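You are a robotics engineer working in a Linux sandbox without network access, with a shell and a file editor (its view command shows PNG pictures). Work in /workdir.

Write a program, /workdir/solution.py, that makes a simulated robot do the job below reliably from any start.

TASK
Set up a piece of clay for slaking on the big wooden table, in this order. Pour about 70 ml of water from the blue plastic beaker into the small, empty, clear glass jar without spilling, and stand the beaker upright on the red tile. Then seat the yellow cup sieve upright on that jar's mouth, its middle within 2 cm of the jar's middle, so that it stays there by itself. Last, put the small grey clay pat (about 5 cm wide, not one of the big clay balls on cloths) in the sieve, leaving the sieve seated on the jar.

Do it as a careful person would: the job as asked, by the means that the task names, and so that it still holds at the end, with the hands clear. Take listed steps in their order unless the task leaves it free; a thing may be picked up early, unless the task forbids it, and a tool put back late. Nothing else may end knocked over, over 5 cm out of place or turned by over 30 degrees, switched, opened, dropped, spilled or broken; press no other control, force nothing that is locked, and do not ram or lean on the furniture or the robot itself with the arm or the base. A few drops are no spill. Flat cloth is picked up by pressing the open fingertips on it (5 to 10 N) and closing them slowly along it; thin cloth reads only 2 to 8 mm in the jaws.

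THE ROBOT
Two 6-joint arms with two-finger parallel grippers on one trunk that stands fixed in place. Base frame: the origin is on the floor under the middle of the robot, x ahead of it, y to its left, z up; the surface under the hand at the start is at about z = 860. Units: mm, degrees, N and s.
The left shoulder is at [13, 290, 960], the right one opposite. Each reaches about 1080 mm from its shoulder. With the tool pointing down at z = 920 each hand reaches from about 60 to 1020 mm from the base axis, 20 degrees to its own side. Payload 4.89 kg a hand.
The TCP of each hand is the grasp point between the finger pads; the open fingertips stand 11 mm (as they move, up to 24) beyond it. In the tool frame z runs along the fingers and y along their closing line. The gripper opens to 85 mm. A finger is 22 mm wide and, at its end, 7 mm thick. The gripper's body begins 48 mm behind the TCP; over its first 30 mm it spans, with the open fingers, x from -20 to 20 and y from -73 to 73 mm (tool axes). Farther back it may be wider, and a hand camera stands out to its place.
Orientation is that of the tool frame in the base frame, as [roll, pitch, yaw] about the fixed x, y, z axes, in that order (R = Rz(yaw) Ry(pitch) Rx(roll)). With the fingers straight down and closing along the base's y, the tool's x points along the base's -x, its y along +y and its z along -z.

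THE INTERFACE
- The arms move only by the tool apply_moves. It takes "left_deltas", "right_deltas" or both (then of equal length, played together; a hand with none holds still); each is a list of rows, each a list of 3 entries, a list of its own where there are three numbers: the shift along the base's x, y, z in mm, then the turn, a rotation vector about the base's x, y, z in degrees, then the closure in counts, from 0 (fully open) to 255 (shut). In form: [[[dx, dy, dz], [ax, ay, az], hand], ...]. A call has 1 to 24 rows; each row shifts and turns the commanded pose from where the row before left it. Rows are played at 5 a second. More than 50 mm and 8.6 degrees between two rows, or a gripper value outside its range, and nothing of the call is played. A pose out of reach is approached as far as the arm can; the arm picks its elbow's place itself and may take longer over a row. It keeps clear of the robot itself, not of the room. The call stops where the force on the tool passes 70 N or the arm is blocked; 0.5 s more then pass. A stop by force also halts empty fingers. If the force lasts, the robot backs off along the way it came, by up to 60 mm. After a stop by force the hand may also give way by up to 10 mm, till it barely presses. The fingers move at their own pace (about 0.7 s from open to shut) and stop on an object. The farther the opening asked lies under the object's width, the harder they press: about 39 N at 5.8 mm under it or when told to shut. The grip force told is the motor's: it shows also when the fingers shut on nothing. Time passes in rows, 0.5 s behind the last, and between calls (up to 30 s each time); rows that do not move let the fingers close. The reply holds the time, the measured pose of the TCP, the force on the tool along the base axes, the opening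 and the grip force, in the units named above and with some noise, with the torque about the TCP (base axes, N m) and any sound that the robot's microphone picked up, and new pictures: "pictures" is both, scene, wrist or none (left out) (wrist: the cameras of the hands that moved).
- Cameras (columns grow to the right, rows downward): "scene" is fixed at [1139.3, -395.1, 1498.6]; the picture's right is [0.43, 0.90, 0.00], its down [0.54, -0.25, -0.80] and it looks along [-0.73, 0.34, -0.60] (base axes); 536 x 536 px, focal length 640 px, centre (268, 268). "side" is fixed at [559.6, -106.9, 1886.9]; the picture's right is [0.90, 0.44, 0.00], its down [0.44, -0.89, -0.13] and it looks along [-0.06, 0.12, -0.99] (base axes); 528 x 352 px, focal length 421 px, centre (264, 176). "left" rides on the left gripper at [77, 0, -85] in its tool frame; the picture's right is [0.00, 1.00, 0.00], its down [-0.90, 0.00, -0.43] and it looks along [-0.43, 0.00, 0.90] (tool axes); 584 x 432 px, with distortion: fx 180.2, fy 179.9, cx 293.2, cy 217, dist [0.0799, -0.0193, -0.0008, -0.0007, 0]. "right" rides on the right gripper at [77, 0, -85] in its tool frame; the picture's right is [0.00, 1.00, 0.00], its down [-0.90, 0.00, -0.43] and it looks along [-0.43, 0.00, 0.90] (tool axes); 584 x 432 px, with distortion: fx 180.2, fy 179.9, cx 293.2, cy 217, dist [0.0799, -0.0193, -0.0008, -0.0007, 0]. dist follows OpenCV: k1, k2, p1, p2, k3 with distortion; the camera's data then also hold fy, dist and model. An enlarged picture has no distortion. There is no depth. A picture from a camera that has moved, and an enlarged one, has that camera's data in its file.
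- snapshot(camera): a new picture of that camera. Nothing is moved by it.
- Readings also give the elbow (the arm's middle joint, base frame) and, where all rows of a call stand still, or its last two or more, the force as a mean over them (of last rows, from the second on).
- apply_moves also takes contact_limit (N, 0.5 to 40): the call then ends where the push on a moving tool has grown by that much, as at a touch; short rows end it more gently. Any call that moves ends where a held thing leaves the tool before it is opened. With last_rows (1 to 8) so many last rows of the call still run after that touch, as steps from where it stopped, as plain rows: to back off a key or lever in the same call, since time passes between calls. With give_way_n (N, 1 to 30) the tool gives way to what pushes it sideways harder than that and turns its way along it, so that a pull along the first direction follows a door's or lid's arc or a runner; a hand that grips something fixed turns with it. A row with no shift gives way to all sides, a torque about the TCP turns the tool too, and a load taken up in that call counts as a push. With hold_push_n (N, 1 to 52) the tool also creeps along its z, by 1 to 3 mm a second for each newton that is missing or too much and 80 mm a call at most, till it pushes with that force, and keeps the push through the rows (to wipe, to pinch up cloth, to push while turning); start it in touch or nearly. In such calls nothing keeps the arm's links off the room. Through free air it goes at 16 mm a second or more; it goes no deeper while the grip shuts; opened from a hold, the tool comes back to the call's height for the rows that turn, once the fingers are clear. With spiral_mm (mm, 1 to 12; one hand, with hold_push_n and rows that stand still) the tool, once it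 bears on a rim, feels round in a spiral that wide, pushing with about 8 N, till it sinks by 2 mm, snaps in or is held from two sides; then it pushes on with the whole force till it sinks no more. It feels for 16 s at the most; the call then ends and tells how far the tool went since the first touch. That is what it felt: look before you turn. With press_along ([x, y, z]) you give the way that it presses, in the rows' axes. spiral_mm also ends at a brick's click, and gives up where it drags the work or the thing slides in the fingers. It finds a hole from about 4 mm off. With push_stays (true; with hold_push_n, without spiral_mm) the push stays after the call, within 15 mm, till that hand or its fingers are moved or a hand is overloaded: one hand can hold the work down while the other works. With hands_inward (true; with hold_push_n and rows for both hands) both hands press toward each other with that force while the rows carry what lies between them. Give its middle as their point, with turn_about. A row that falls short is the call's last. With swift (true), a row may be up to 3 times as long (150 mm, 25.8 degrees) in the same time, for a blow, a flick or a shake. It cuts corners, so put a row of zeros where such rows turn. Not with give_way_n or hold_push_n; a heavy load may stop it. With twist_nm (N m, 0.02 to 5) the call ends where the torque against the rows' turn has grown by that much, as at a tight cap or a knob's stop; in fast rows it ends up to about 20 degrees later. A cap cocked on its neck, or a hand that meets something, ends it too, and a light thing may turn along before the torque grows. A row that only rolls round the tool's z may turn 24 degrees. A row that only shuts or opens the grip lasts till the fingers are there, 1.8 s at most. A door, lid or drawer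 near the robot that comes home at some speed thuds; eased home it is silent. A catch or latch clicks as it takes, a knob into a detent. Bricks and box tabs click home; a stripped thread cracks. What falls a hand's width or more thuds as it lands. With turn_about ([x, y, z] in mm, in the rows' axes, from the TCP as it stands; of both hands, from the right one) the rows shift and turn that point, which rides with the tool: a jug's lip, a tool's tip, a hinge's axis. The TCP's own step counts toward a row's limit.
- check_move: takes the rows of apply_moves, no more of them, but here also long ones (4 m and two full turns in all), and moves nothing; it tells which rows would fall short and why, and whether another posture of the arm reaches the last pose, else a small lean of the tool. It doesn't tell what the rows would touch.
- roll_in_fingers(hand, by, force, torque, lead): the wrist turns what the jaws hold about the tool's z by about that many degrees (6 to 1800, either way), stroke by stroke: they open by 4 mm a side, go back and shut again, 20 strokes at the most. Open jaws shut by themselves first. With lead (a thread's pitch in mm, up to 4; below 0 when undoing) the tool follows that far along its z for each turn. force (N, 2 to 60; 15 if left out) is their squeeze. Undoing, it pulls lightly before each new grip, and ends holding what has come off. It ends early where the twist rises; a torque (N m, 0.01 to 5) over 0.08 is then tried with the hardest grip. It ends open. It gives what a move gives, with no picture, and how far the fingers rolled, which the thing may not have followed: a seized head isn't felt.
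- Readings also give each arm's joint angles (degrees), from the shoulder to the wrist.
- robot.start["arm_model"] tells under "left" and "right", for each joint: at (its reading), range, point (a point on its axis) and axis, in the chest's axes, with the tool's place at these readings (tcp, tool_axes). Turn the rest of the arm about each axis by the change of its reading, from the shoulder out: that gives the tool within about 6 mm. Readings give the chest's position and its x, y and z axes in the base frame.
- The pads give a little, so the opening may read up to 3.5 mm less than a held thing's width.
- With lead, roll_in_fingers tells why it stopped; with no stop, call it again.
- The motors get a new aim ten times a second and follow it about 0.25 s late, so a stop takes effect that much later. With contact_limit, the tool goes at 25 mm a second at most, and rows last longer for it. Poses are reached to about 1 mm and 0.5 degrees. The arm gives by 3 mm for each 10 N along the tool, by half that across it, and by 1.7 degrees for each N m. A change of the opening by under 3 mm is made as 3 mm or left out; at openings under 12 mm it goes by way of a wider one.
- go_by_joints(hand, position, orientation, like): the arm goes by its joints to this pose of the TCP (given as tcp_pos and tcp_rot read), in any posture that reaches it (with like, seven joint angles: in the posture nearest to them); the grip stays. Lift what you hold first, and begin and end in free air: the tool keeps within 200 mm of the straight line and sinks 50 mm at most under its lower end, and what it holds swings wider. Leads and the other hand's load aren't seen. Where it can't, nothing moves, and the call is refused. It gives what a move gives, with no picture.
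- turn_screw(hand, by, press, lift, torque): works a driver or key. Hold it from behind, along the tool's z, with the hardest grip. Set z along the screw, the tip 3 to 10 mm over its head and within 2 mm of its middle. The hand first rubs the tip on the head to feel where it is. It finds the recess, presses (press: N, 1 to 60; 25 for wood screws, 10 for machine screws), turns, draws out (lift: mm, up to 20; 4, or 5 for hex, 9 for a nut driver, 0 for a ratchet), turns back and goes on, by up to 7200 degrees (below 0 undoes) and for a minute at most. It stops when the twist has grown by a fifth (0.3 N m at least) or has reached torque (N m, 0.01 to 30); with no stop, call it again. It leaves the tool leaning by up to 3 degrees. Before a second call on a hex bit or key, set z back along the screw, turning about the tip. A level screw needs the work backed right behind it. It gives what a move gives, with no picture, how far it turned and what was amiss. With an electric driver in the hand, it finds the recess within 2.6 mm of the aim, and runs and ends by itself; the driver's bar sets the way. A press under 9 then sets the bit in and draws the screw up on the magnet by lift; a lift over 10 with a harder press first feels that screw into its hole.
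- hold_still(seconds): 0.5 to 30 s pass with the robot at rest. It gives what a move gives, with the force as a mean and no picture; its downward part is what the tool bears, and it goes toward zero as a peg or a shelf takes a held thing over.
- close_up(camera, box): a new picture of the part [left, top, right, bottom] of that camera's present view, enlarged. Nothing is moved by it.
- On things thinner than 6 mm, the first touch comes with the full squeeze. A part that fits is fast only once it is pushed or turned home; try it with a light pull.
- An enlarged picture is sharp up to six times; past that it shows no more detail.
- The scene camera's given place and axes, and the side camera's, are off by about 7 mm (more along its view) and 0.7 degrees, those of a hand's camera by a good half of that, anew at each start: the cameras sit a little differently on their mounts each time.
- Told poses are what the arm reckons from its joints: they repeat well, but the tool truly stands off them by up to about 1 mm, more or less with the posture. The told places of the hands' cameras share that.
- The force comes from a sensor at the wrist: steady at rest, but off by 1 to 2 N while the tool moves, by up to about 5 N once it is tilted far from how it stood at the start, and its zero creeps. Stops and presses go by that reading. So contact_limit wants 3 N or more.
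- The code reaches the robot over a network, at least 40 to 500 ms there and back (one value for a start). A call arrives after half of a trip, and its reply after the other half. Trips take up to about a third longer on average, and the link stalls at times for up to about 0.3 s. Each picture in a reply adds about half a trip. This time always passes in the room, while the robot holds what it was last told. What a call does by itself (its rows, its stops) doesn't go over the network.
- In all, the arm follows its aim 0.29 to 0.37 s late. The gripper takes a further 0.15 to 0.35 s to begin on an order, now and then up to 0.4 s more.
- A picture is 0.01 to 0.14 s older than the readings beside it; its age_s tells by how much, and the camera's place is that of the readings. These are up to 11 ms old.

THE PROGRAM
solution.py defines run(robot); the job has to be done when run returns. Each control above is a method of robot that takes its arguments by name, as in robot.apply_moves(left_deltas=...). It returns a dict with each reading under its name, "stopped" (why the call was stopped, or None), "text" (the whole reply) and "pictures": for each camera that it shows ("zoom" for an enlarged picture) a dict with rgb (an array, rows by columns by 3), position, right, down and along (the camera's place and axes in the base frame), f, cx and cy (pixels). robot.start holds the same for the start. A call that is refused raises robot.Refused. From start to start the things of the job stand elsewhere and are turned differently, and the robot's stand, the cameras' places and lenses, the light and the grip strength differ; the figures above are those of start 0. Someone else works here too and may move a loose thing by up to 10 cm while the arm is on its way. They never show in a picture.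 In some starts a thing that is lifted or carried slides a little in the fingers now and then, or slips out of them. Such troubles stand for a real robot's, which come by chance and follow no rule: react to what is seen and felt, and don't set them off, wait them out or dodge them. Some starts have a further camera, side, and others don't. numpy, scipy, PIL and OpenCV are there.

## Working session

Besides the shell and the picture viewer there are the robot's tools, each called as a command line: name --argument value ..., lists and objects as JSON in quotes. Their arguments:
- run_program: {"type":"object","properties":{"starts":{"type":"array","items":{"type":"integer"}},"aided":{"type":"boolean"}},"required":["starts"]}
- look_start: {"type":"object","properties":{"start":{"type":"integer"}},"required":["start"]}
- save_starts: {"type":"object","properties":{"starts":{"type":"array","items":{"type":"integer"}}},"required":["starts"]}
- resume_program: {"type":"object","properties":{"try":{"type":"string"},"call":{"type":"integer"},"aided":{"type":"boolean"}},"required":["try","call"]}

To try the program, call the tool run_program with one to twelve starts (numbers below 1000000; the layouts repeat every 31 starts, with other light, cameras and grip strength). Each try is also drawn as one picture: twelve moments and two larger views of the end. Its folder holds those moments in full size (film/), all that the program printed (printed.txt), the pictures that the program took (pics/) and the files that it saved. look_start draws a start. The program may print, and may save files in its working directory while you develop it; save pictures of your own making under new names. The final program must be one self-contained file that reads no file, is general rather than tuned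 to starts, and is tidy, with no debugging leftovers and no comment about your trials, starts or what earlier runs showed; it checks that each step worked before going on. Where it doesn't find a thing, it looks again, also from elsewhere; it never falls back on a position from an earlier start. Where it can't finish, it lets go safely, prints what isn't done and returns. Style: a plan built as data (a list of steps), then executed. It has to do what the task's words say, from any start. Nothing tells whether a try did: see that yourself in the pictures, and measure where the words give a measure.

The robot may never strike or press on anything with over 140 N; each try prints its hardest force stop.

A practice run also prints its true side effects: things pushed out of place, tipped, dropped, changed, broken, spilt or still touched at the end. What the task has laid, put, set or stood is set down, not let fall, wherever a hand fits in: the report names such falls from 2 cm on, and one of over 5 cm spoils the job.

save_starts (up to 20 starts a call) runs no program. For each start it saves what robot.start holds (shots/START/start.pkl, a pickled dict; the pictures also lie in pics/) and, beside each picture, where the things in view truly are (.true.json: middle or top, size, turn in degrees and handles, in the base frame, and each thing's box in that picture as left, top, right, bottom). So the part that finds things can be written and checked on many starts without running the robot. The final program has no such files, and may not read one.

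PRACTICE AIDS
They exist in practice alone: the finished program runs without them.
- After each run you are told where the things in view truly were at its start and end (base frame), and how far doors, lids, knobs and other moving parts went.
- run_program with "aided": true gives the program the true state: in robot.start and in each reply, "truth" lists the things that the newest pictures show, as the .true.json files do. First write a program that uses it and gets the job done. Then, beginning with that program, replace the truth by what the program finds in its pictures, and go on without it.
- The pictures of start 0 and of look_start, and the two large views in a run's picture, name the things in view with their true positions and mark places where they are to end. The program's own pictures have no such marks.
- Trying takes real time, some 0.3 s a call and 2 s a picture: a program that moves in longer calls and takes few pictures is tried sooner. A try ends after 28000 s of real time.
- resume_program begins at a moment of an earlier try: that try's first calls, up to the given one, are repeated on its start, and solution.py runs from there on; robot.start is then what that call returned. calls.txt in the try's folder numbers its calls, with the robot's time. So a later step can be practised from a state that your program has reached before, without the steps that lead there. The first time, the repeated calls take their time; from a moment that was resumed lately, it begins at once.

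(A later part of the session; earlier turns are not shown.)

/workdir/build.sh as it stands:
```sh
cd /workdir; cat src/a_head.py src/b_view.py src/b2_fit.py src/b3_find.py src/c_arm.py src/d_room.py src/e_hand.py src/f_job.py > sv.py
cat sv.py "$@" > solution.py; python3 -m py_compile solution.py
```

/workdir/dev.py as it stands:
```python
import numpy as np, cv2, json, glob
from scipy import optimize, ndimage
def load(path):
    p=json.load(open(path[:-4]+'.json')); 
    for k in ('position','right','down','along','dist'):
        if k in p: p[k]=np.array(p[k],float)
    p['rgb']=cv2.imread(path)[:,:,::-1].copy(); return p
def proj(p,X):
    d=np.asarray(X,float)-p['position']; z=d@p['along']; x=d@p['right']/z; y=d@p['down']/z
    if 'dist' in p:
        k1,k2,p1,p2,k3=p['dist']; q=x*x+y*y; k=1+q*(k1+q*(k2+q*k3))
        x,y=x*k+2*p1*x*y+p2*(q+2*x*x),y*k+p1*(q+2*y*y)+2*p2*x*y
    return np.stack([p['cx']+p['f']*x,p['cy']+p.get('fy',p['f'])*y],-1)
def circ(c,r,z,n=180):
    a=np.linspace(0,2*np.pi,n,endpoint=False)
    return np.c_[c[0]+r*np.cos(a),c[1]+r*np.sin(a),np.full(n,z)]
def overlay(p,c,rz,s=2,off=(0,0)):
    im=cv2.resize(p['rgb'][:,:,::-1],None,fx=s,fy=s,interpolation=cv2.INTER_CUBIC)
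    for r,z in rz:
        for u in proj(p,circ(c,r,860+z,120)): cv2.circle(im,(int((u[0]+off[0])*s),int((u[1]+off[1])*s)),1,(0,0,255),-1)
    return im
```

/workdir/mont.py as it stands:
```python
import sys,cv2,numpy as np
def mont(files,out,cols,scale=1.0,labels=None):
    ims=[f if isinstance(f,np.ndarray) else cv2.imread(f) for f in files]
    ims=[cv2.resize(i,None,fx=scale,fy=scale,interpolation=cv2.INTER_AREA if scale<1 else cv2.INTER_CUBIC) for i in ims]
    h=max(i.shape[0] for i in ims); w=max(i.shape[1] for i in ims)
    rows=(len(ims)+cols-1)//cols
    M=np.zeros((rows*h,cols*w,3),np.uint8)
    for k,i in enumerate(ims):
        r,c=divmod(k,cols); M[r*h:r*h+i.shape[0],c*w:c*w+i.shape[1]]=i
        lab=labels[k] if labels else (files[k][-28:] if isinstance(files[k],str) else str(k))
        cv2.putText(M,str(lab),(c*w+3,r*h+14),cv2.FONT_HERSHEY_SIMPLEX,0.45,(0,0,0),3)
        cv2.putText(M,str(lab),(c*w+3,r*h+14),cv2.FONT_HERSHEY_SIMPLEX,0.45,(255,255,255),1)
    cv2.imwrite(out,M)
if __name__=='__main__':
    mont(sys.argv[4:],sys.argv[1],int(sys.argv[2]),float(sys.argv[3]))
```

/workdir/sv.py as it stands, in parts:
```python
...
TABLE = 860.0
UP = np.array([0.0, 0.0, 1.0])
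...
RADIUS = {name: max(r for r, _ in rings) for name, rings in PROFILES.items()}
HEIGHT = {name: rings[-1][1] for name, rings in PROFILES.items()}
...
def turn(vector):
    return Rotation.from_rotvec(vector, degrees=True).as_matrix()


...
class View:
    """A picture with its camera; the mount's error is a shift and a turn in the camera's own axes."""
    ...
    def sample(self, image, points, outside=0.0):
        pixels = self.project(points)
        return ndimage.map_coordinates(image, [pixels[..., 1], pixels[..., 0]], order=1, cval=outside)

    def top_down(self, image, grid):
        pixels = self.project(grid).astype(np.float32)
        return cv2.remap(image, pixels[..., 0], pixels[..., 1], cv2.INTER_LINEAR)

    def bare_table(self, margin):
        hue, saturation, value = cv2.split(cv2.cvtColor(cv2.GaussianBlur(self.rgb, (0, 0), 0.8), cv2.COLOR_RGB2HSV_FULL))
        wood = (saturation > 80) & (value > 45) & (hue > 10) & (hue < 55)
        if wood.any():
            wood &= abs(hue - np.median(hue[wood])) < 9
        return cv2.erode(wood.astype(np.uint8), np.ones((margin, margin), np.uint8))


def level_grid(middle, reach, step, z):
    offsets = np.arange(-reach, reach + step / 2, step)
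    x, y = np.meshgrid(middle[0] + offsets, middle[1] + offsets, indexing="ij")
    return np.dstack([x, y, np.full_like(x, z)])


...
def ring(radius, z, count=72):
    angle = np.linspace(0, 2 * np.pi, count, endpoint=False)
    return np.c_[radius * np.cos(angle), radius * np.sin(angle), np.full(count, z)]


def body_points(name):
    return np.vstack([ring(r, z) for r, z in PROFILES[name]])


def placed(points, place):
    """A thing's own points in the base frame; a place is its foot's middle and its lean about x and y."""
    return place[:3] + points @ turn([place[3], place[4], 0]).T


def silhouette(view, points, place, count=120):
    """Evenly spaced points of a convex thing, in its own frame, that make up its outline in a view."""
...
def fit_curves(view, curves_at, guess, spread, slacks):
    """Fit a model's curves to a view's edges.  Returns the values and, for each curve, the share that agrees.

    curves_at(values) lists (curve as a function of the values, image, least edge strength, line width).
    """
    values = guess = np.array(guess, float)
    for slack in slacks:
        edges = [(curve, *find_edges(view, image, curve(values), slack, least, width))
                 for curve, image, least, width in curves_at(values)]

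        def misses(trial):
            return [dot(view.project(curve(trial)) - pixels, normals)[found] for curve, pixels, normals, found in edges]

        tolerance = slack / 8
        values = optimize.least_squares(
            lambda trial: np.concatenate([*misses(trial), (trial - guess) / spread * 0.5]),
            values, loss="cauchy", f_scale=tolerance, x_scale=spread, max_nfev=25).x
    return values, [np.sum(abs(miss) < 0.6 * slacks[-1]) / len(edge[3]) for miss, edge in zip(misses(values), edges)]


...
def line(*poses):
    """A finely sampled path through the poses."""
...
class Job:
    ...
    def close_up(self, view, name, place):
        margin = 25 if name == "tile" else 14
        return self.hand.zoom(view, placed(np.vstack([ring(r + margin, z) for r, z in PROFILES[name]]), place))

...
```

View /workdir/v/a.png

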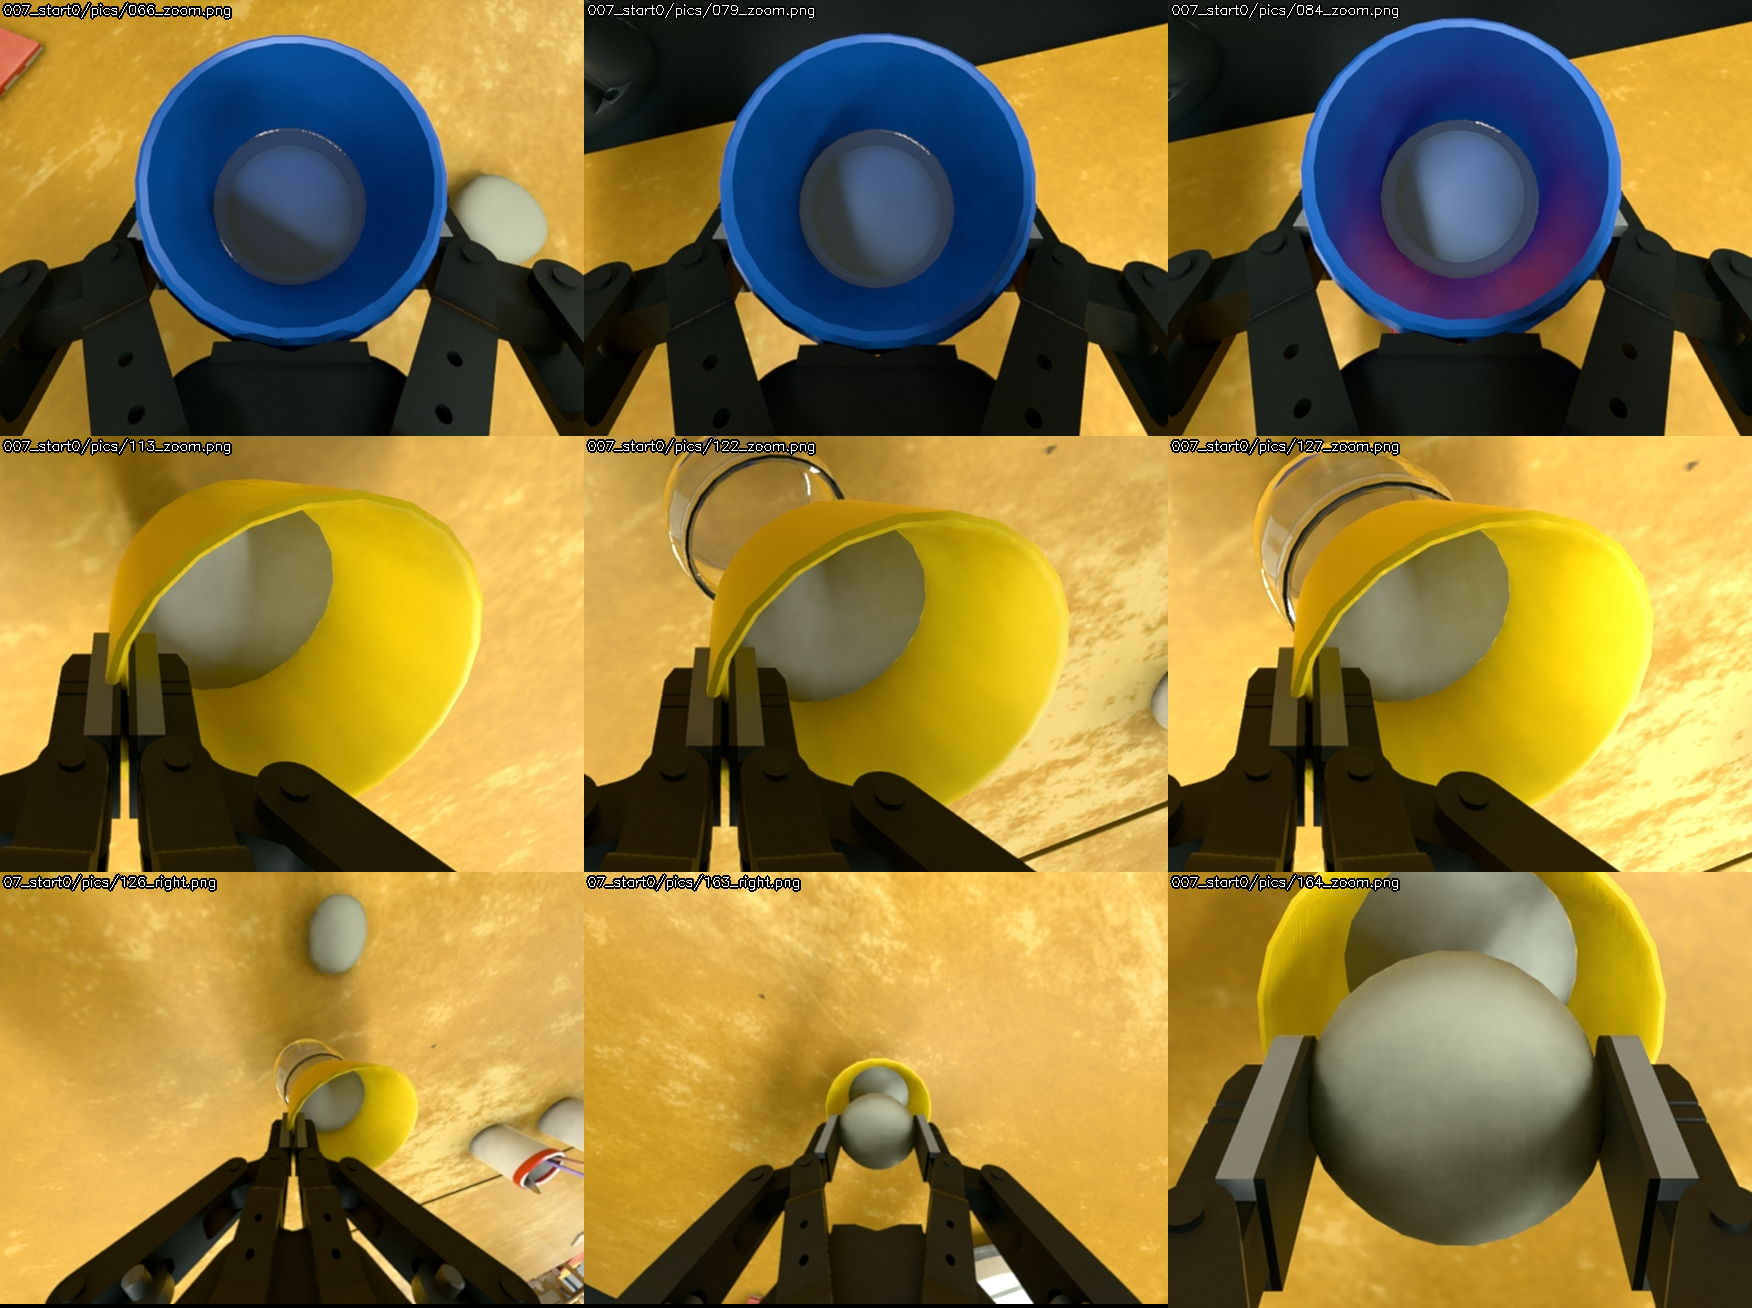

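```bash
cd /workdir && python3 - <<'E'
from sv import *
from dev import load
import cv2
p=load('runs/007_start0/pics/164_zoom.png'); mount=np.array([-0.27,-2.96,-3.74,-0.11,-0.04,0.1])
w=load('runs/007_start0/pics/163_right.png')
v=View(p,mount)
# tool frame from the wide camera's told pose
C=np.c_[[0,1,0],[-0.90,0,-0.43],[-0.43,0,0.90]]; u,_,vt=np.linalg.svd(C); C=u@vt
W=View(w,np.zeros(6)); R=W.axes@C.T; t=W.position-R@[77,0,-85]
print(t,R.round(3))
outs=[]
for x in (11,7.5):
    zz,yy=np.meshgrid(np.arange(35,-35,-.1),np.arange(-65,65,.1),indexing='ij')
    g=t+np.dstack([0*zz+x,yy,zz])@R.T
    im=v.top_down(v.rgb,g)[:,:,::-1].copy(); im=np.clip((im/255.)**.6*255,0,255).astype(np.uint8)
    for y in range(-60,61,10): cv2.line(im,(int((y+65)*10),0),(int((y+65)*10),700),(255,0,0),1); cv2.putText(im,str(y),(int((y+65)*10),12),0,.5,(0,0,255))
    for z in range(-30,31,10): cv2.line(im,(0,int((35-z)*10)),(1300,int((35-z)*10)),(255,0,0),1); cv2.putText(im,str(z),(0,int((35-z)*10)),0,.5,(0,0,255))
    outs.append(im)
cv2.imwrite('v/a.png',np.vstack(outs))
E
```

```text
[ 805.08521006 -112.65476946 1010.0456847 ] [[ 0.855  0.496  0.154]
 [ 0.488 -0.868  0.089]
 [ 0.178 -0.001 -0.984]]
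```

View /workdir/v/a.png

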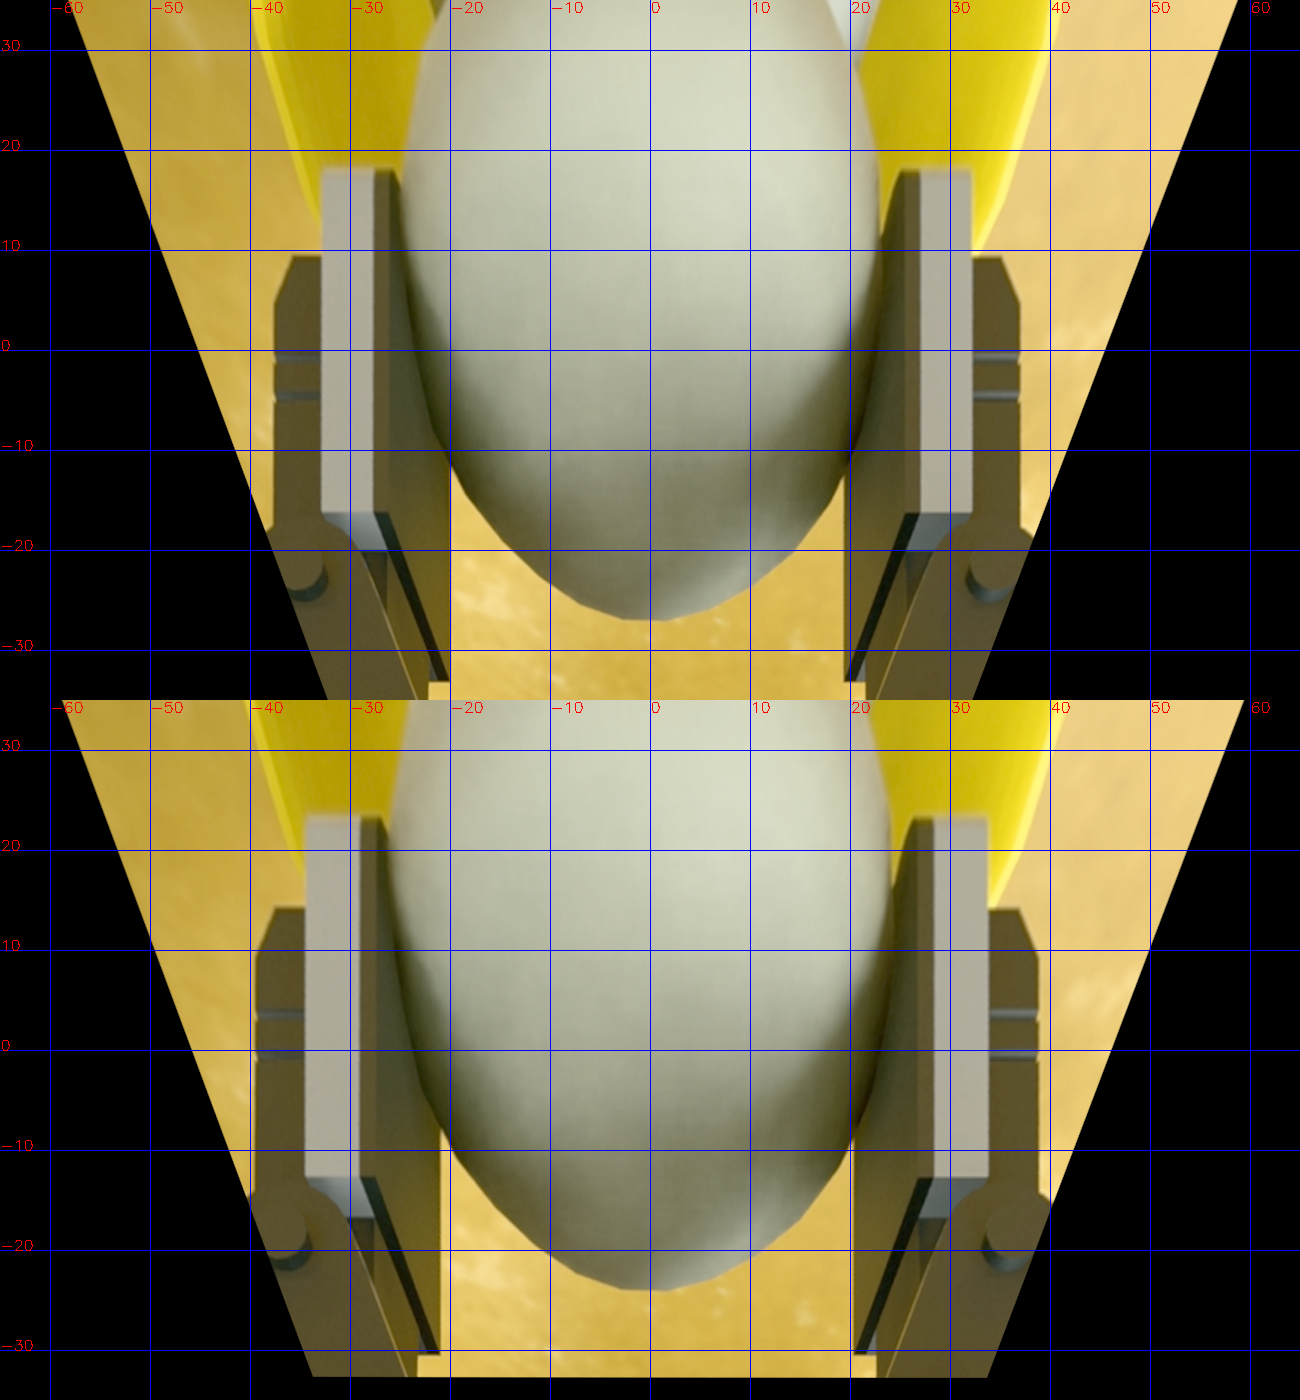

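```bash
cd /workdir && cat > solution.py <<'E'
import numpy as np
Z,OPEN=975.0,4.5
def run(robot):
    r=robot.start; p=np.array(r['right_tcp_pos']); print(p,r['right_finger_gap'])
    def tr(r):
        r=robot.snapshot(camera='right'); print([(t['name'],t['centre'],t.get('tilt')) for t in r['truth'] if t['name'] in ('cup sieve','clay pat')])
    dz=Z-p[2]
    r=robot.apply_moves(right_deltas=[[[0,0,dz/10],[0,0,0],255]]*10,pictures='none'); print(r['right_tcp_pos'],r['right_ft_force'],r['right_finger_gap']); tr(r)
    c=int(round(255*(1-(r['right_finger_gap']+OPEN)/85.3)))
    r=robot.apply_moves(right_deltas=[[[0,0,0],[0,0,0],c]]*4,pictures='none'); print(c,r['right_ft_force'],r['right_finger_gap'],r['right_grasp_force'],r['text'][:200]); tr(r)
    r=robot.apply_moves(right_deltas=[[[0,0,3],[0,0,0],c]]*10,pictures='none'); print(r['right_ft_force'],r['right_finger_gap']); tr(r)
    r=robot.apply_moves(right_deltas=[[[-3,0,10],[0,0,0],0]]*8,pictures='none'); tr(r)
    robot.close_up(camera='right',box=[220,140,366,248])
E
```

```text
(no output)
```

resume_program --try "007_start0" --call 136 --aided true

```text
start 0: the program ran to its end; ended at 242 s after 9 calls; force stops 0; side effects: none; picture: runs/008_start0/film.png
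truly, at the start (base frame, mm): empty casting beaker middle [579.0, -122.0, 910.0], turned 37.0 degrees; slip jar middle [806.0, -115.0, 889.0], turned 180.0 degrees; glazed tile middle [301.0, -156.0, 864.0], turned 97.0 degrees; cup sieve middle [450.0, 100.0, 883.0], turned 180.0 degrees; clay pat middle [689.0, -61.0, 874.0], turned 157.0 degrees; clay ball middle [561.0, -514.0, 958.0]; calico cloth middle [569.0, -510.0, 921.0], its own corners [[753.0, -459.0, 911.0], [518.0, -331.0, 915.0], [406.0, -552.0, 882.0], [622.0, -666.0, 876.0]], 100% lying open; window side turntable plate middle [578.0, -494.0, 911.0], turned to 0.0 degrees (shut 0.0, open 360.0); window side turntable middle [578.0, -494.0, 879.0], turned 180.0 degrees
truly, at the end (base frame, mm): empty casting beaker middle [303.0, -156.0, 919.0], turned 83.0 degrees; slip jar middle [805.0, -115.0, 889.0], turned -180.0 degrees; glazed tile middle [301.0, -156.0, 864.0], turned 97.0 degrees; cup sieve middle [810.0, -111.0, 941.0], turned -172.0 degrees; clay pat middle [817.0, -114.0, 936.0], turned 159.0 degrees; bisque bowl middle [350.0, 650.0, 891.0], turned 160.0 degrees; paint palette middle [370.0, 500.0, 867.0], turned -156.0 degrees; paint brush middle [370.0, 760.0, 864.0], turned -171.0 degrees; underglaze pen middle [370.0, 785.0, 864.0], turned 179.0 degrees; pencil middle [1046.0, 222.0, 947.0], turned 135.0 degrees
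truly, parts that move: window side turntable plate turns from 0 (shut) to 360 (open) degrees: 0 at the start, 0 to 0 on the way, 0 at the end
[ 806.8 -113.   995.5] 52.5
[806.8, -112.7, 975.9] [0.9, -1.0, -0.6] 51.7
[('cup sieve', [809.0, -112.0, 941.0], 0), ('clay pat', [807.0, -112.0, 963.0], 3)]
87 [0.7, -0.4, -0.8] 56.5 0.1 clock: 233.8
left_tcp_pos: [467.9, 610.5, 1229.7]
left_tcp_rot: [-180.0, -0.3, -160.2]
left_ft_force: [0.2, 0.0, 0.0]
left_mean force: [0.17, 0.03, -0.19]
left_moment: [0.0, 0.04, -0.01]
left_finger_g
[('cup sieve', [810.0, -111.0, 941.0], 0), ('clay pat', [817.0, -114.0, 936.0], 0)]
[0.6, -0.6, 0.1] 56.7
[('cup sieve', [810.0, -111.0, 941.0], 0), ('clay pat', [817.0, -114.0, 936.0], 0)]
[('cup sieve', [810.0, -111.0, 941.0], 0), ('clay pat', [817.0, -114.0, 936.0], 0)]
```

```bash
cd /workdir && sed -i 's/Z,OPEN=975.0,4.5/Z,OPEN=971.0,4.0/' solution.py && P=runs/008_start0/pics && ls $P | grep png
```

```text
168_right.png
170_right.png
173_right.png
175_right.png
176_zoom.png
```

resume_program --try "007_start0" --call 136 --aided true

```text
start 0: the program ran to its end; ended at 241 s after 9 calls; force stops 0; side effects: clay pat is still touched; cup sieve is still touched; picture: runs/009_start0/film.png
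truly, at the start (base frame, mm): empty casting beaker middle [579.0, -122.0, 910.0], turned 37.0 degrees; slip jar middle [806.0, -115.0, 889.0], turned 180.0 degrees; glazed tile middle [301.0, -156.0, 864.0], turned 97.0 degrees; cup sieve middle [450.0, 100.0, 883.0], turned 180.0 degrees; clay pat middle [689.0, -61.0, 874.0], turned 157.0 degrees; clay ball middle [561.0, -514.0, 958.0]; calico cloth middle [569.0, -510.0, 921.0], its own corners [[753.0, -459.0, 911.0], [518.0, -331.0, 915.0], [406.0, -552.0, 882.0], [622.0, -666.0, 876.0]], 100% lying open; window side turntable plate middle [578.0, -494.0, 911.0], turned to 0.0 degrees (shut 0.0, open 360.0); window side turntable middle [578.0, -494.0, 879.0], turned 180.0 degrees
truly, at the end (base frame, mm): empty casting beaker middle [303.0, -156.0, 919.0], turned 83.0 degrees; slip jar middle [806.0, -115.0, 889.0], turned 180.0 degrees; glazed tile middle [301.0, -156.0, 864.0], turned 97.0 degrees; cup sieve middle [785.0, -113.0, 1053.0], turned -173.0 degrees; clay pat middle [784.0, -114.0, 1071.0], turned 159.0 degrees; bisque bowl middle [350.0, 650.0, 891.0], turned 160.0 degrees; paint palette middle [370.0, 500.0, 867.0], turned -156.0 degrees; paint brush middle [370.0, 760.0, 864.0], turned -171.0 degrees; underglaze pen middle [370.0, 785.0, 864.0], turned 179.0 degrees; pencil middle [1046.0, 222.0, 947.0], turned 135.0 degrees; steel kidney middle [1077.0, 183.0, 912.0], turned -81.0 degrees
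truly, parts that move: window side turntable plate turns from 0 (shut) to 360 (open) degrees: 0 at the start, 0 to 0 on the way, 0 at the end
[ 806.8 -113.   995.5] 52.5
[806.7, -112.6, 971.2] [1.3, -0.5, -0.4] 52.5
[('cup sieve', [809.0, -111.0, 941.0], 0), ('clay pat', [808.0, -111.0, 957.0], 1)]
86 [1.4, 0.0, -0.2] 53.5 0.0 clock: 233.1
left_tcp_pos: [467.9, 610.4, 1229.7]
left_tcp_rot: [-180.0, -0.3, -160.2]
left_ft_force: [0.1, 0.0, -0.2]
left_mean force: [0.18, 0.04, -0.2]
left_moment: [-0.01, 0.04, 0.0]
left_finger_g
[('cup sieve', [809.0, -112.0, 941.0], 0), ('clay pat', [808.0, -112.0, 957.0], 0)]
[1.0, -0.7, -1.9] 53.5
[('cup sieve', [809.0, -112.0, 971.0], 0), ('clay pat', [809.0, -112.0, 986.0], 0)]
[('cup sieve', [785.0, -113.0, 1053.0], 1), ('clay pat', [784.0, -114.0, 1071.0], 4)]
```

```bash
cd /workdir && python3 - <<'E'
from sv import *
from dev import load
from mont import mont
ims=[];labs=[]
for n in ('113','122','127','105'):
    p=load(f'runs/007_start0/pics/{n}_zoom.png'); v=View(p,np.zeros(6))
    r,g,b=cv2.split(cv2.GaussianBlur(v.rgb.astype(np.float32),(0,0),.7))
    f1=(g-b)/(abs(r-b)+20); f2=(g-b)/(g+b+20)
    ims+=[v.rgb[:,:,::-1]]+[cv2.cvtColor((np.clip((f-lo)/(hi-lo),0,1)*255).astype(np.uint8),cv2.COLOR_GRAY2BGR) for f,lo,hi in ((f1,.45,.9),(f2,0,1),(f1+.5*f2,.5,1.4))]
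mont(ims,'v/a.png',4,.75)
E
```

```text
(no output)
```

View /workdir/v/a.png

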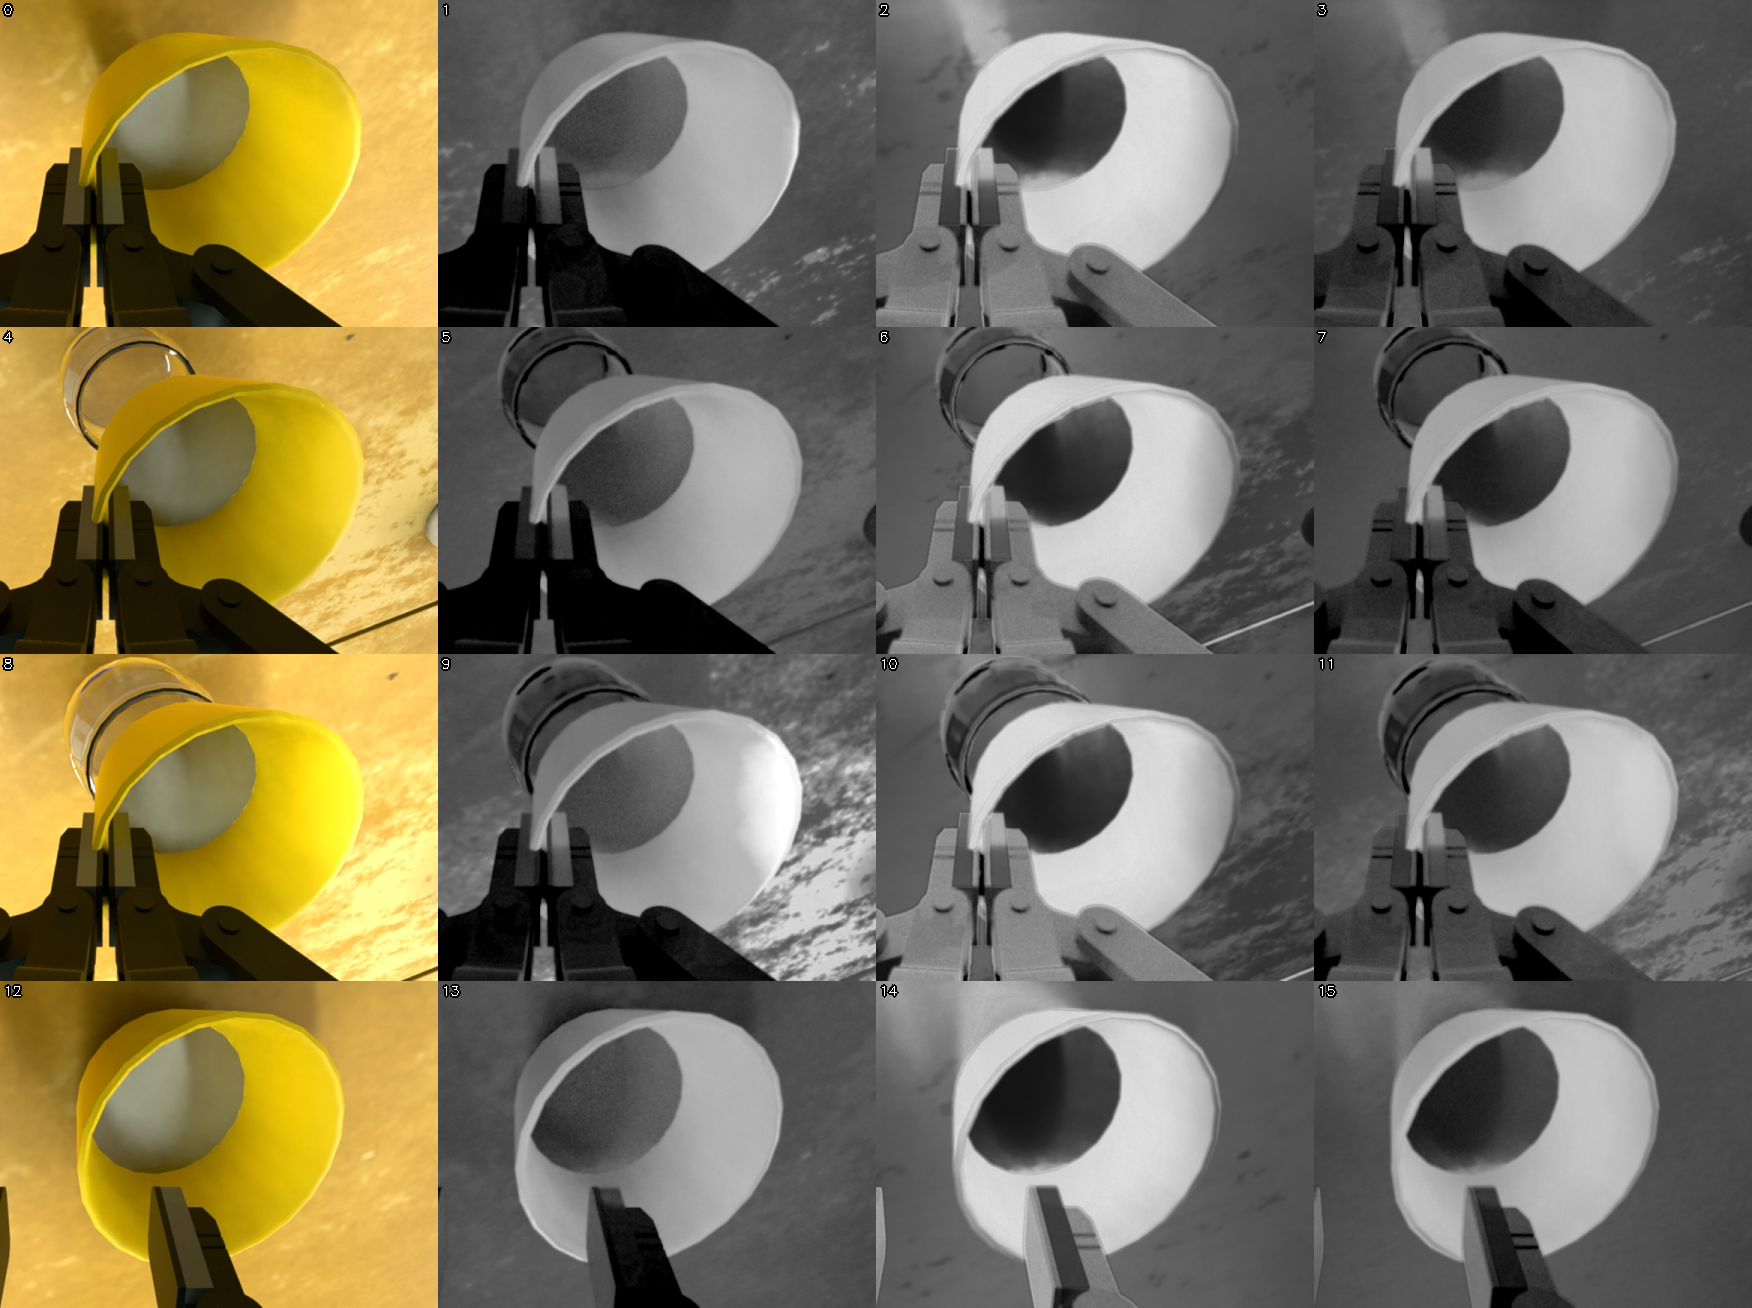

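```bash
cd /workdir && python3 - <<'E'
from sv import *
from dev import load
from mont import mont
ims=[]
for f in ('runs/008_start0/pics/176_zoom.png','runs/007_start0/pics/136_zoom.png','runs/007_start0/pics/094_zoom.png'):
    p=load(f); v=View(p,np.zeros(6))
    r,g,b=cv2.split(cv2.GaussianBlur(v.rgb.astype(np.float32),(0,0),.7))
    f1=np.log(r+g+b+30); f2=b/(r+8)
    ims+=[v.rgb[:,:,::-1]]+[cv2.cvtColor((np.clip((f-lo)/(hi-lo),0,1)*255).astype(np.uint8),cv2.COLOR_GRAY2BGR) for f,lo,hi in ((f1,5,6.6),(f2,0.2,1.1))]
mont(ims,'v/a.png',3,1)
E
```

```text
(no output)
```

View /workdir/v/a.png

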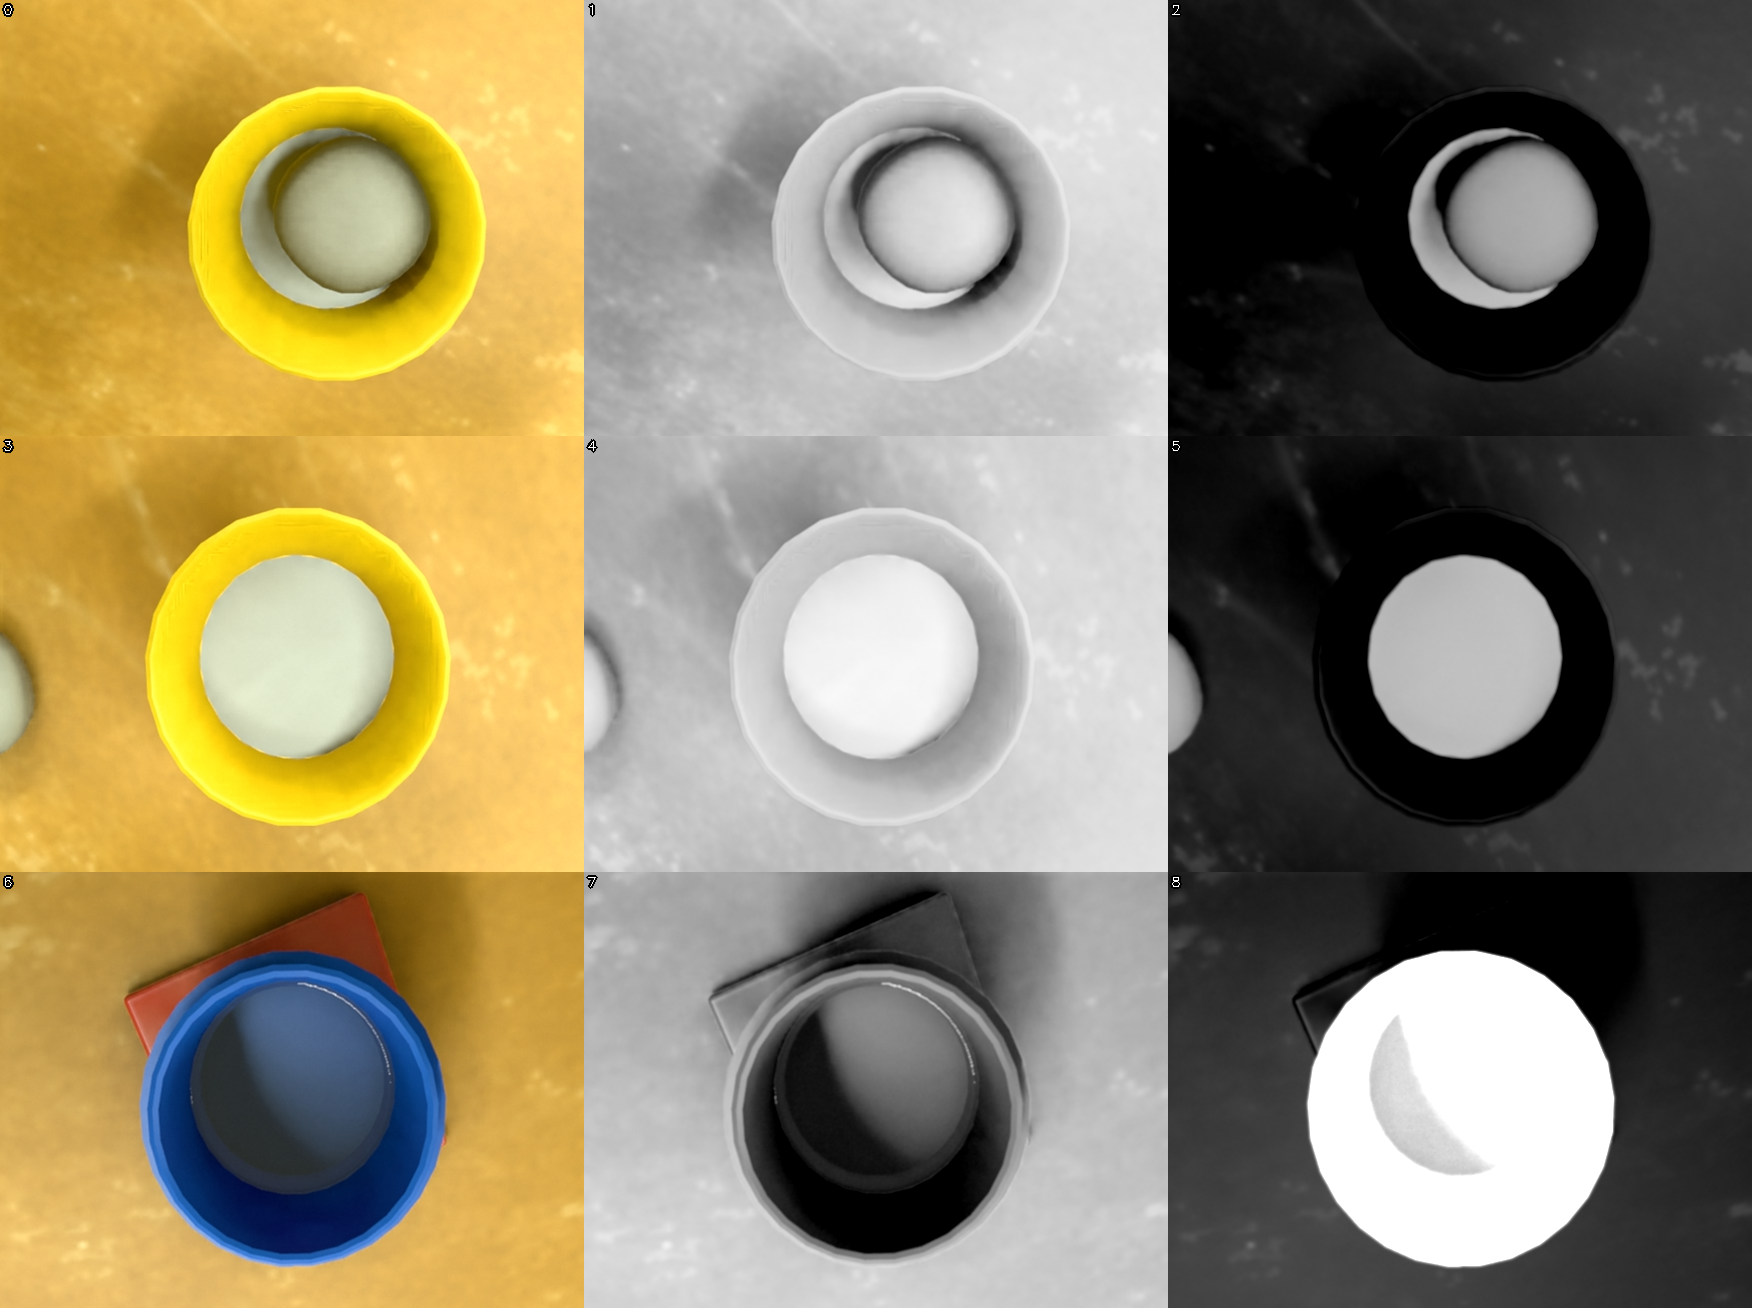

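```bash
cd /workdir && python3 - <<'E'
p='/workdir/src/b2_fit.py'; s=open(p).read()
a=s.index("        tolerance = slack / 8"); b=s.index("    return values, [np.sum")
s=s[:a]+'''        def costs(trial):
            miss = np.concatenate(misses(trial)) * 8 / slack
            return np.r_[np.sign(miss) * np.sqrt(np.log1p(miss * miss)) * slack / 8, (trial - guess) / spread * 0.5]

        values = optimize.least_squares(costs, values, x_scale=spread, max_nfev=25).x
'''+s[b:]
open(p,'w').write(s)
E
cat > src/b3_find.py <<'E'


def tints(view):
    """For each thing an image that is high on it; the glass jar shows only as its rim's dark line."""
    red, green, blue = cv2.split(cv2.GaussianBlur(view.rgb.astype(np.float32), (0, 0), 0.7))
    return {"beaker": (blue - red) / (blue + red + 30),
            "water": np.minimum(red, green) / (blue + 8),
            "tile": (red + blue - 2 * green) / (red + green + blue + 30),
            "sieve": (green - blue) * (1 / (abs(red - blue) + 20) + 0.5 / (green + blue + 20)),
            "pat": blue / (red + 8),
            "jar": np.log(red + 20)}


def ramp(image, low, high):
    return np.clip((image - low) / (high - low), 0, 1).astype(np.float32)


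def redness(tint):
    return ramp(tint["tile"], 0.03, 0.1) * ramp(tint["beaker"], 0.0, -0.1)


def likeness(view, name, grid):
    """How much a view looks like the thing standing on each spot of a level grid."""
    offsets = np.arange(-90, 91, grid[1, 0, 0] - grid[0, 0, 0])
    distance = np.hypot(*np.meshgrid(offsets, offsets))

    def mean(image, height, inner, outer):
        kernel = ((distance >= inner) & (distance <= outer)).astype(np.float32)
        return cv2.filter2D(view.top_down(image, grid + height * UP), -1, kernel / kernel.sum())

    tint = tints(view)
    wood = view.bare_table(1).astype(np.float32)
    lit = ramp(tint["jar"], 3.8, 4.2)
    grey = ramp(tint["pat"], 0.5, 0.65) * ramp(tint["pat"], 1.3, 1.1) * ramp(tint["tile"], 0.1, 0.05) * lit
    yellow = ramp(tint["sieve"] - np.median(tint["sieve"][wood > 0]), 0.06, 0.14) * ramp(tint["pat"], 0.5, 0.35) * lit
    if name == "beaker":
        blue = ramp(tint["beaker"], 0.0, 0.3)
        return (mean(blue, 92, 0, 42) + mean(blue, 0, 0, 35)) / 2 - mean(blue, 46, 70, 90) / 2
    if name == "tile":
        return mean(redness(tint), 9, 0, 50) - mean(redness(tint), 9, 68, 85)
    if name == "sieve":
        cover = (mean(yellow, 46, 34, 45) + mean(yellow + grey, 46, 0, 45) + mean(yellow + grey, 0, 0, 35)) / 3
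        return np.minimum(cover, 2 * mean(yellow, 46, 0, 45)) - mean(yellow + grey, 23, 60, 75) / 2
    if name == "pat":
        return mean(grey, 14, 0, 25) - 2 * mean(grey + yellow, 14, 34, 46)
    dark = ramp(cv2.morphologyEx(tint["jar"], cv2.MORPH_BLACKHAT, np.ones((7, 7))), 0.03, 0.25)
    contrast = mean(dark, 57.5, 33.5, 36.5) - np.maximum(mean(dark, 57.5, 41, 47), mean(dark, 57.5, 23, 29))
    return contrast * ramp(mean(wood, 57.5, 0, 55), 0.2, 0.5)


def candidates(views, name, middle, reach):
    """The likeliest places of a thing around a spot and at its height, best first."""
    grid = level_grid(middle, reach + 90, 2.0, middle[2])
    score = sum(np.maximum(likeness(view, name, grid), 0) ** 2 for view in views)
    score[(np.linalg.norm(grid - middle, axis=-1) > reach) | (grid[..., 0] < 150)] = 0
    found = []
    while len(found) < 3 and score.max() > 0.03:
        found.append(grid.reshape(-1, 3)[score.argmax()])
        score[np.linalg.norm(grid - found[-1], axis=-1) < 70] = 0
    return [np.r_[foot, 0, 0] for foot in found]


# How far a place may differ from its guess: for a thing upright at a known height, and for one held or leaning.
STANDING = np.array([10, 10, 0.03, 0.03, 0.03])
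LOOSE = np.array([10, 10, 10, 3, 3])
EDGE_STRENGTH = {"beaker": 0.15, "sieve": 0.05, "pat": 0.1}


def outline(view, name, tint, place):
    """The curve by which a round thing is measured, as fit_curves takes it."""
    if name == "jar":
        return lambda values: placed(ring(34.9, 57.5, 120), values), tint[name], 0.15, 2.0
    points = silhouette(view, body_points(name), place)
    return lambda values: placed(points, values), tint[name], EDGE_STRENGTH[name], None


def red_spots(view, place):
    """The points of the tile's face that a view shows around a place on the table."""
    grid = level_grid(place, 110, 1.0, TABLE + HEIGHT["tile"])
    return grid[ndimage.binary_opening(view.top_down(redness(tints(view)), grid) > 0.5, iterations=2)][:, :2]


def measure(view, name, guess, spread):
    """A thing's exact place near a guess, and the share of its outline that the view bears out."""
    if name == "tile":
        red = red_spots(view, guess)
        if len(red) < 3000:
            return guess, 0.0
        middle, sides, _ = cv2.minAreaRect(red.astype(np.float32))
        return np.r_[middle, guess[2:]], float(84 < min(sides) and max(sides) < 102)
    tint = tints(view)
    fits = [fit_curves(view, lambda values: [outline(view, name, tint, values)], guess, spread, slacks)
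            for slacks in ((5, 3, 2), (14, 8, 4, 2))]
    place, (share,) = max(fits, key=lambda fit: fit[1])
    return place, share


def pat_share(view, sieve):
    """The share of the pat's shaded outline that shows inside a sieve."""
    light = tints(view)["jar"]

    def curves(_):
        return [(lambda values: placed(ring(RADIUS["pat"], 14.0), values), light, 0.04, 4.0)]

    guesses = [sieve + np.r_[offset, 0, 0] for offset in np.vstack([ring(0, 4, 1), ring(6, 4, 6)])]
    return max(fit_curves(view, curves, guess, STANDING, (4, 3))[1][0] for guess in guesses)


# ---------------------------------------------------------------------------------------------- water

BEAKER_FLOOR = 3.0
LIP_RADIUS = 38.5


def inner_radius(z):
    """The beaker's inner radius at a height over its foot."""
    return 31.75 + 0.05 * z


def water_line(place, level):
    """Where a level water surface meets the wall of the nearly upright beaker."""
    rim = ring(1.0, 0.0, 90)
    up = turn([place[3], place[4], 0])[2]
    z = level - inner_radius(level) * (rim @ up) / up[2]
    return placed(rim * inner_radius(z)[:, None] + z[:, None] * UP, place)


def volume_at(level):
    a, b = inner_radius(BEAKER_FLOOR), inner_radius(level)
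    return math.pi * (level - BEAKER_FLOOR) * (a * a + a * b + b * b) / 3000


def volume_kept(tilt, head):
    """What the tilted beaker holds while its water stands `head` over the lip."""
    z = np.linspace(BEAKER_FLOOR, HEIGHT["beaker"], 200)
    r = inner_radius(z)
    tilt = math.radians(tilt)
    edge = np.clip((r[-1] - (head + (z[-1] - z) * math.cos(tilt)) / math.sin(tilt)) / r, -1, 1)
    return np.mean(r * r * (np.arccos(edge) - edge * np.sqrt(1 - edge * edge))) * np.ptp(z) / 1000


def tilt_for(volume, head):
    tilts = np.arange(5.0, 100.0, 0.5)
    return np.interp(-volume, [-volume_kept(tilt, head) for tilt in tilts], tilts)


def gauge(view, guess):
    """The held beaker's place, the share of its outline that shows, and its water (None if that does not show).

    Seen from above the outline does not tell the beaker's lean, but outline and water line together do.
    """
    tint = tints(view)
    upright, share = measure(view, "beaker", guess, np.r_[LOOSE[:3], STANDING[3:]])

    def curves(values):
        return [outline(view, "beaker", tint, values), (lambda v: water_line(v, v[5]), tint["water"], 0.08, None)]

    levels = np.arange(BEAKER_FLOOR, 85.0)
    wet = np.array([np.mean(np.minimum(view.sample(tint["water"], water_line(upright, z)), 0.3)) for z in levels])
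    level = levels[np.argmax(wet < (wet.max() + wet.min()) / 2)]
    values, shares = fit_curves(view, curves, np.r_[upright, level], np.r_[LOOSE, 20], (10, 7, 4, 2, 1))
    return (values[:5], max(share, shares[0]), volume_at(values[5])) if shares[1] > 0.6 else (upright, share, None)
E
sh build.sh; python3 t_coarse.py 2>&1 | tail -1; cat > t_fit.py <<'E'
from sv import *
from dev import load
np.set_printoptions(suppress=True,precision=2)
mount=np.array([-0.27,-2.96,-3.74,-0.11,-0.04,0.1]); P='runs/007_start0/pics/'
V=lambda n,P=P: View(load(P+n+'_zoom.png'),mount)
import time
for n,g in (('066',[578,-122,900,0,0]),('079',[301,-156,929,0,0]),('084',[298,-154,885,0,10])):
    t=time.time(); print(n,gauge(V(n),np.array(g,float)),time.time()-t)
for n,g in (('113',[448,99,899,0,0]),('122',[804,-116,978,0,0]),('127',[804,-116,938,0,0]),('127',[800,-110,933,5,5])):
    print(n,measure(V(n),'sieve',np.array(g,float),LOOSE))
s=np.array([808.3,-111.4,918,0,0])
print('empty',pat_share(V('136'),s),'full',pat_share(V('176','runs/008_start0/pics/'),s+[1,0,0,0,0]))
b=np.array([301.6,-155.9,869,0,0]); r=red_spots(V('094'),b); print(len(r),np.linalg.norm(r-b[:2],axis=1).max())
for h in (0,2,3.4,4.5): print(h,volume_kept(78.5,h))
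E
python3 t_fit.py
```

```text
TypeError: 'float' object is not subscriptable
066 (array([ 576.57, -122.04,  899.71,   -0.51,   -0.09]), np.float64(1.0), np.float64(109.90497138189889)) 0.24702692031860352
079 (array([ 298.71, -155.6 ,  928.96,    1.12,    1.72]), np.float64(0.9916666666666667), np.float64(109.07365894522958)) 0.3255729675292969
084 (array([ 285.28, -151.21,  891.51,    3.37,   10.82]), np.float64(1.0), np.float64(109.27795102900758)) 0.44596338272094727
113 (array([443.22,  97.5 , 899.84,   1.18,  -0.84]), np.float64(0.7666666666666667))
122 (array([ 804.55, -116.31,  978.22,   -0.49,   -0.03]), np.float64(0.725))
127 (array([ 804.13, -115.37,  937.92,    0.07,   -0.21]), np.float64(0.7083333333333334))
127 (array([ 804.12, -115.22,  937.81,    0.3 ,   -0.17]), np.float64(0.7083333333333334))
empty 0.3611111111111111 full 0.7916666666666666
986 63.00793600809346
0 23.05249690976163
2 31.454509220783397
3.4 37.94304750695614
4.5 43.33272882956673
```

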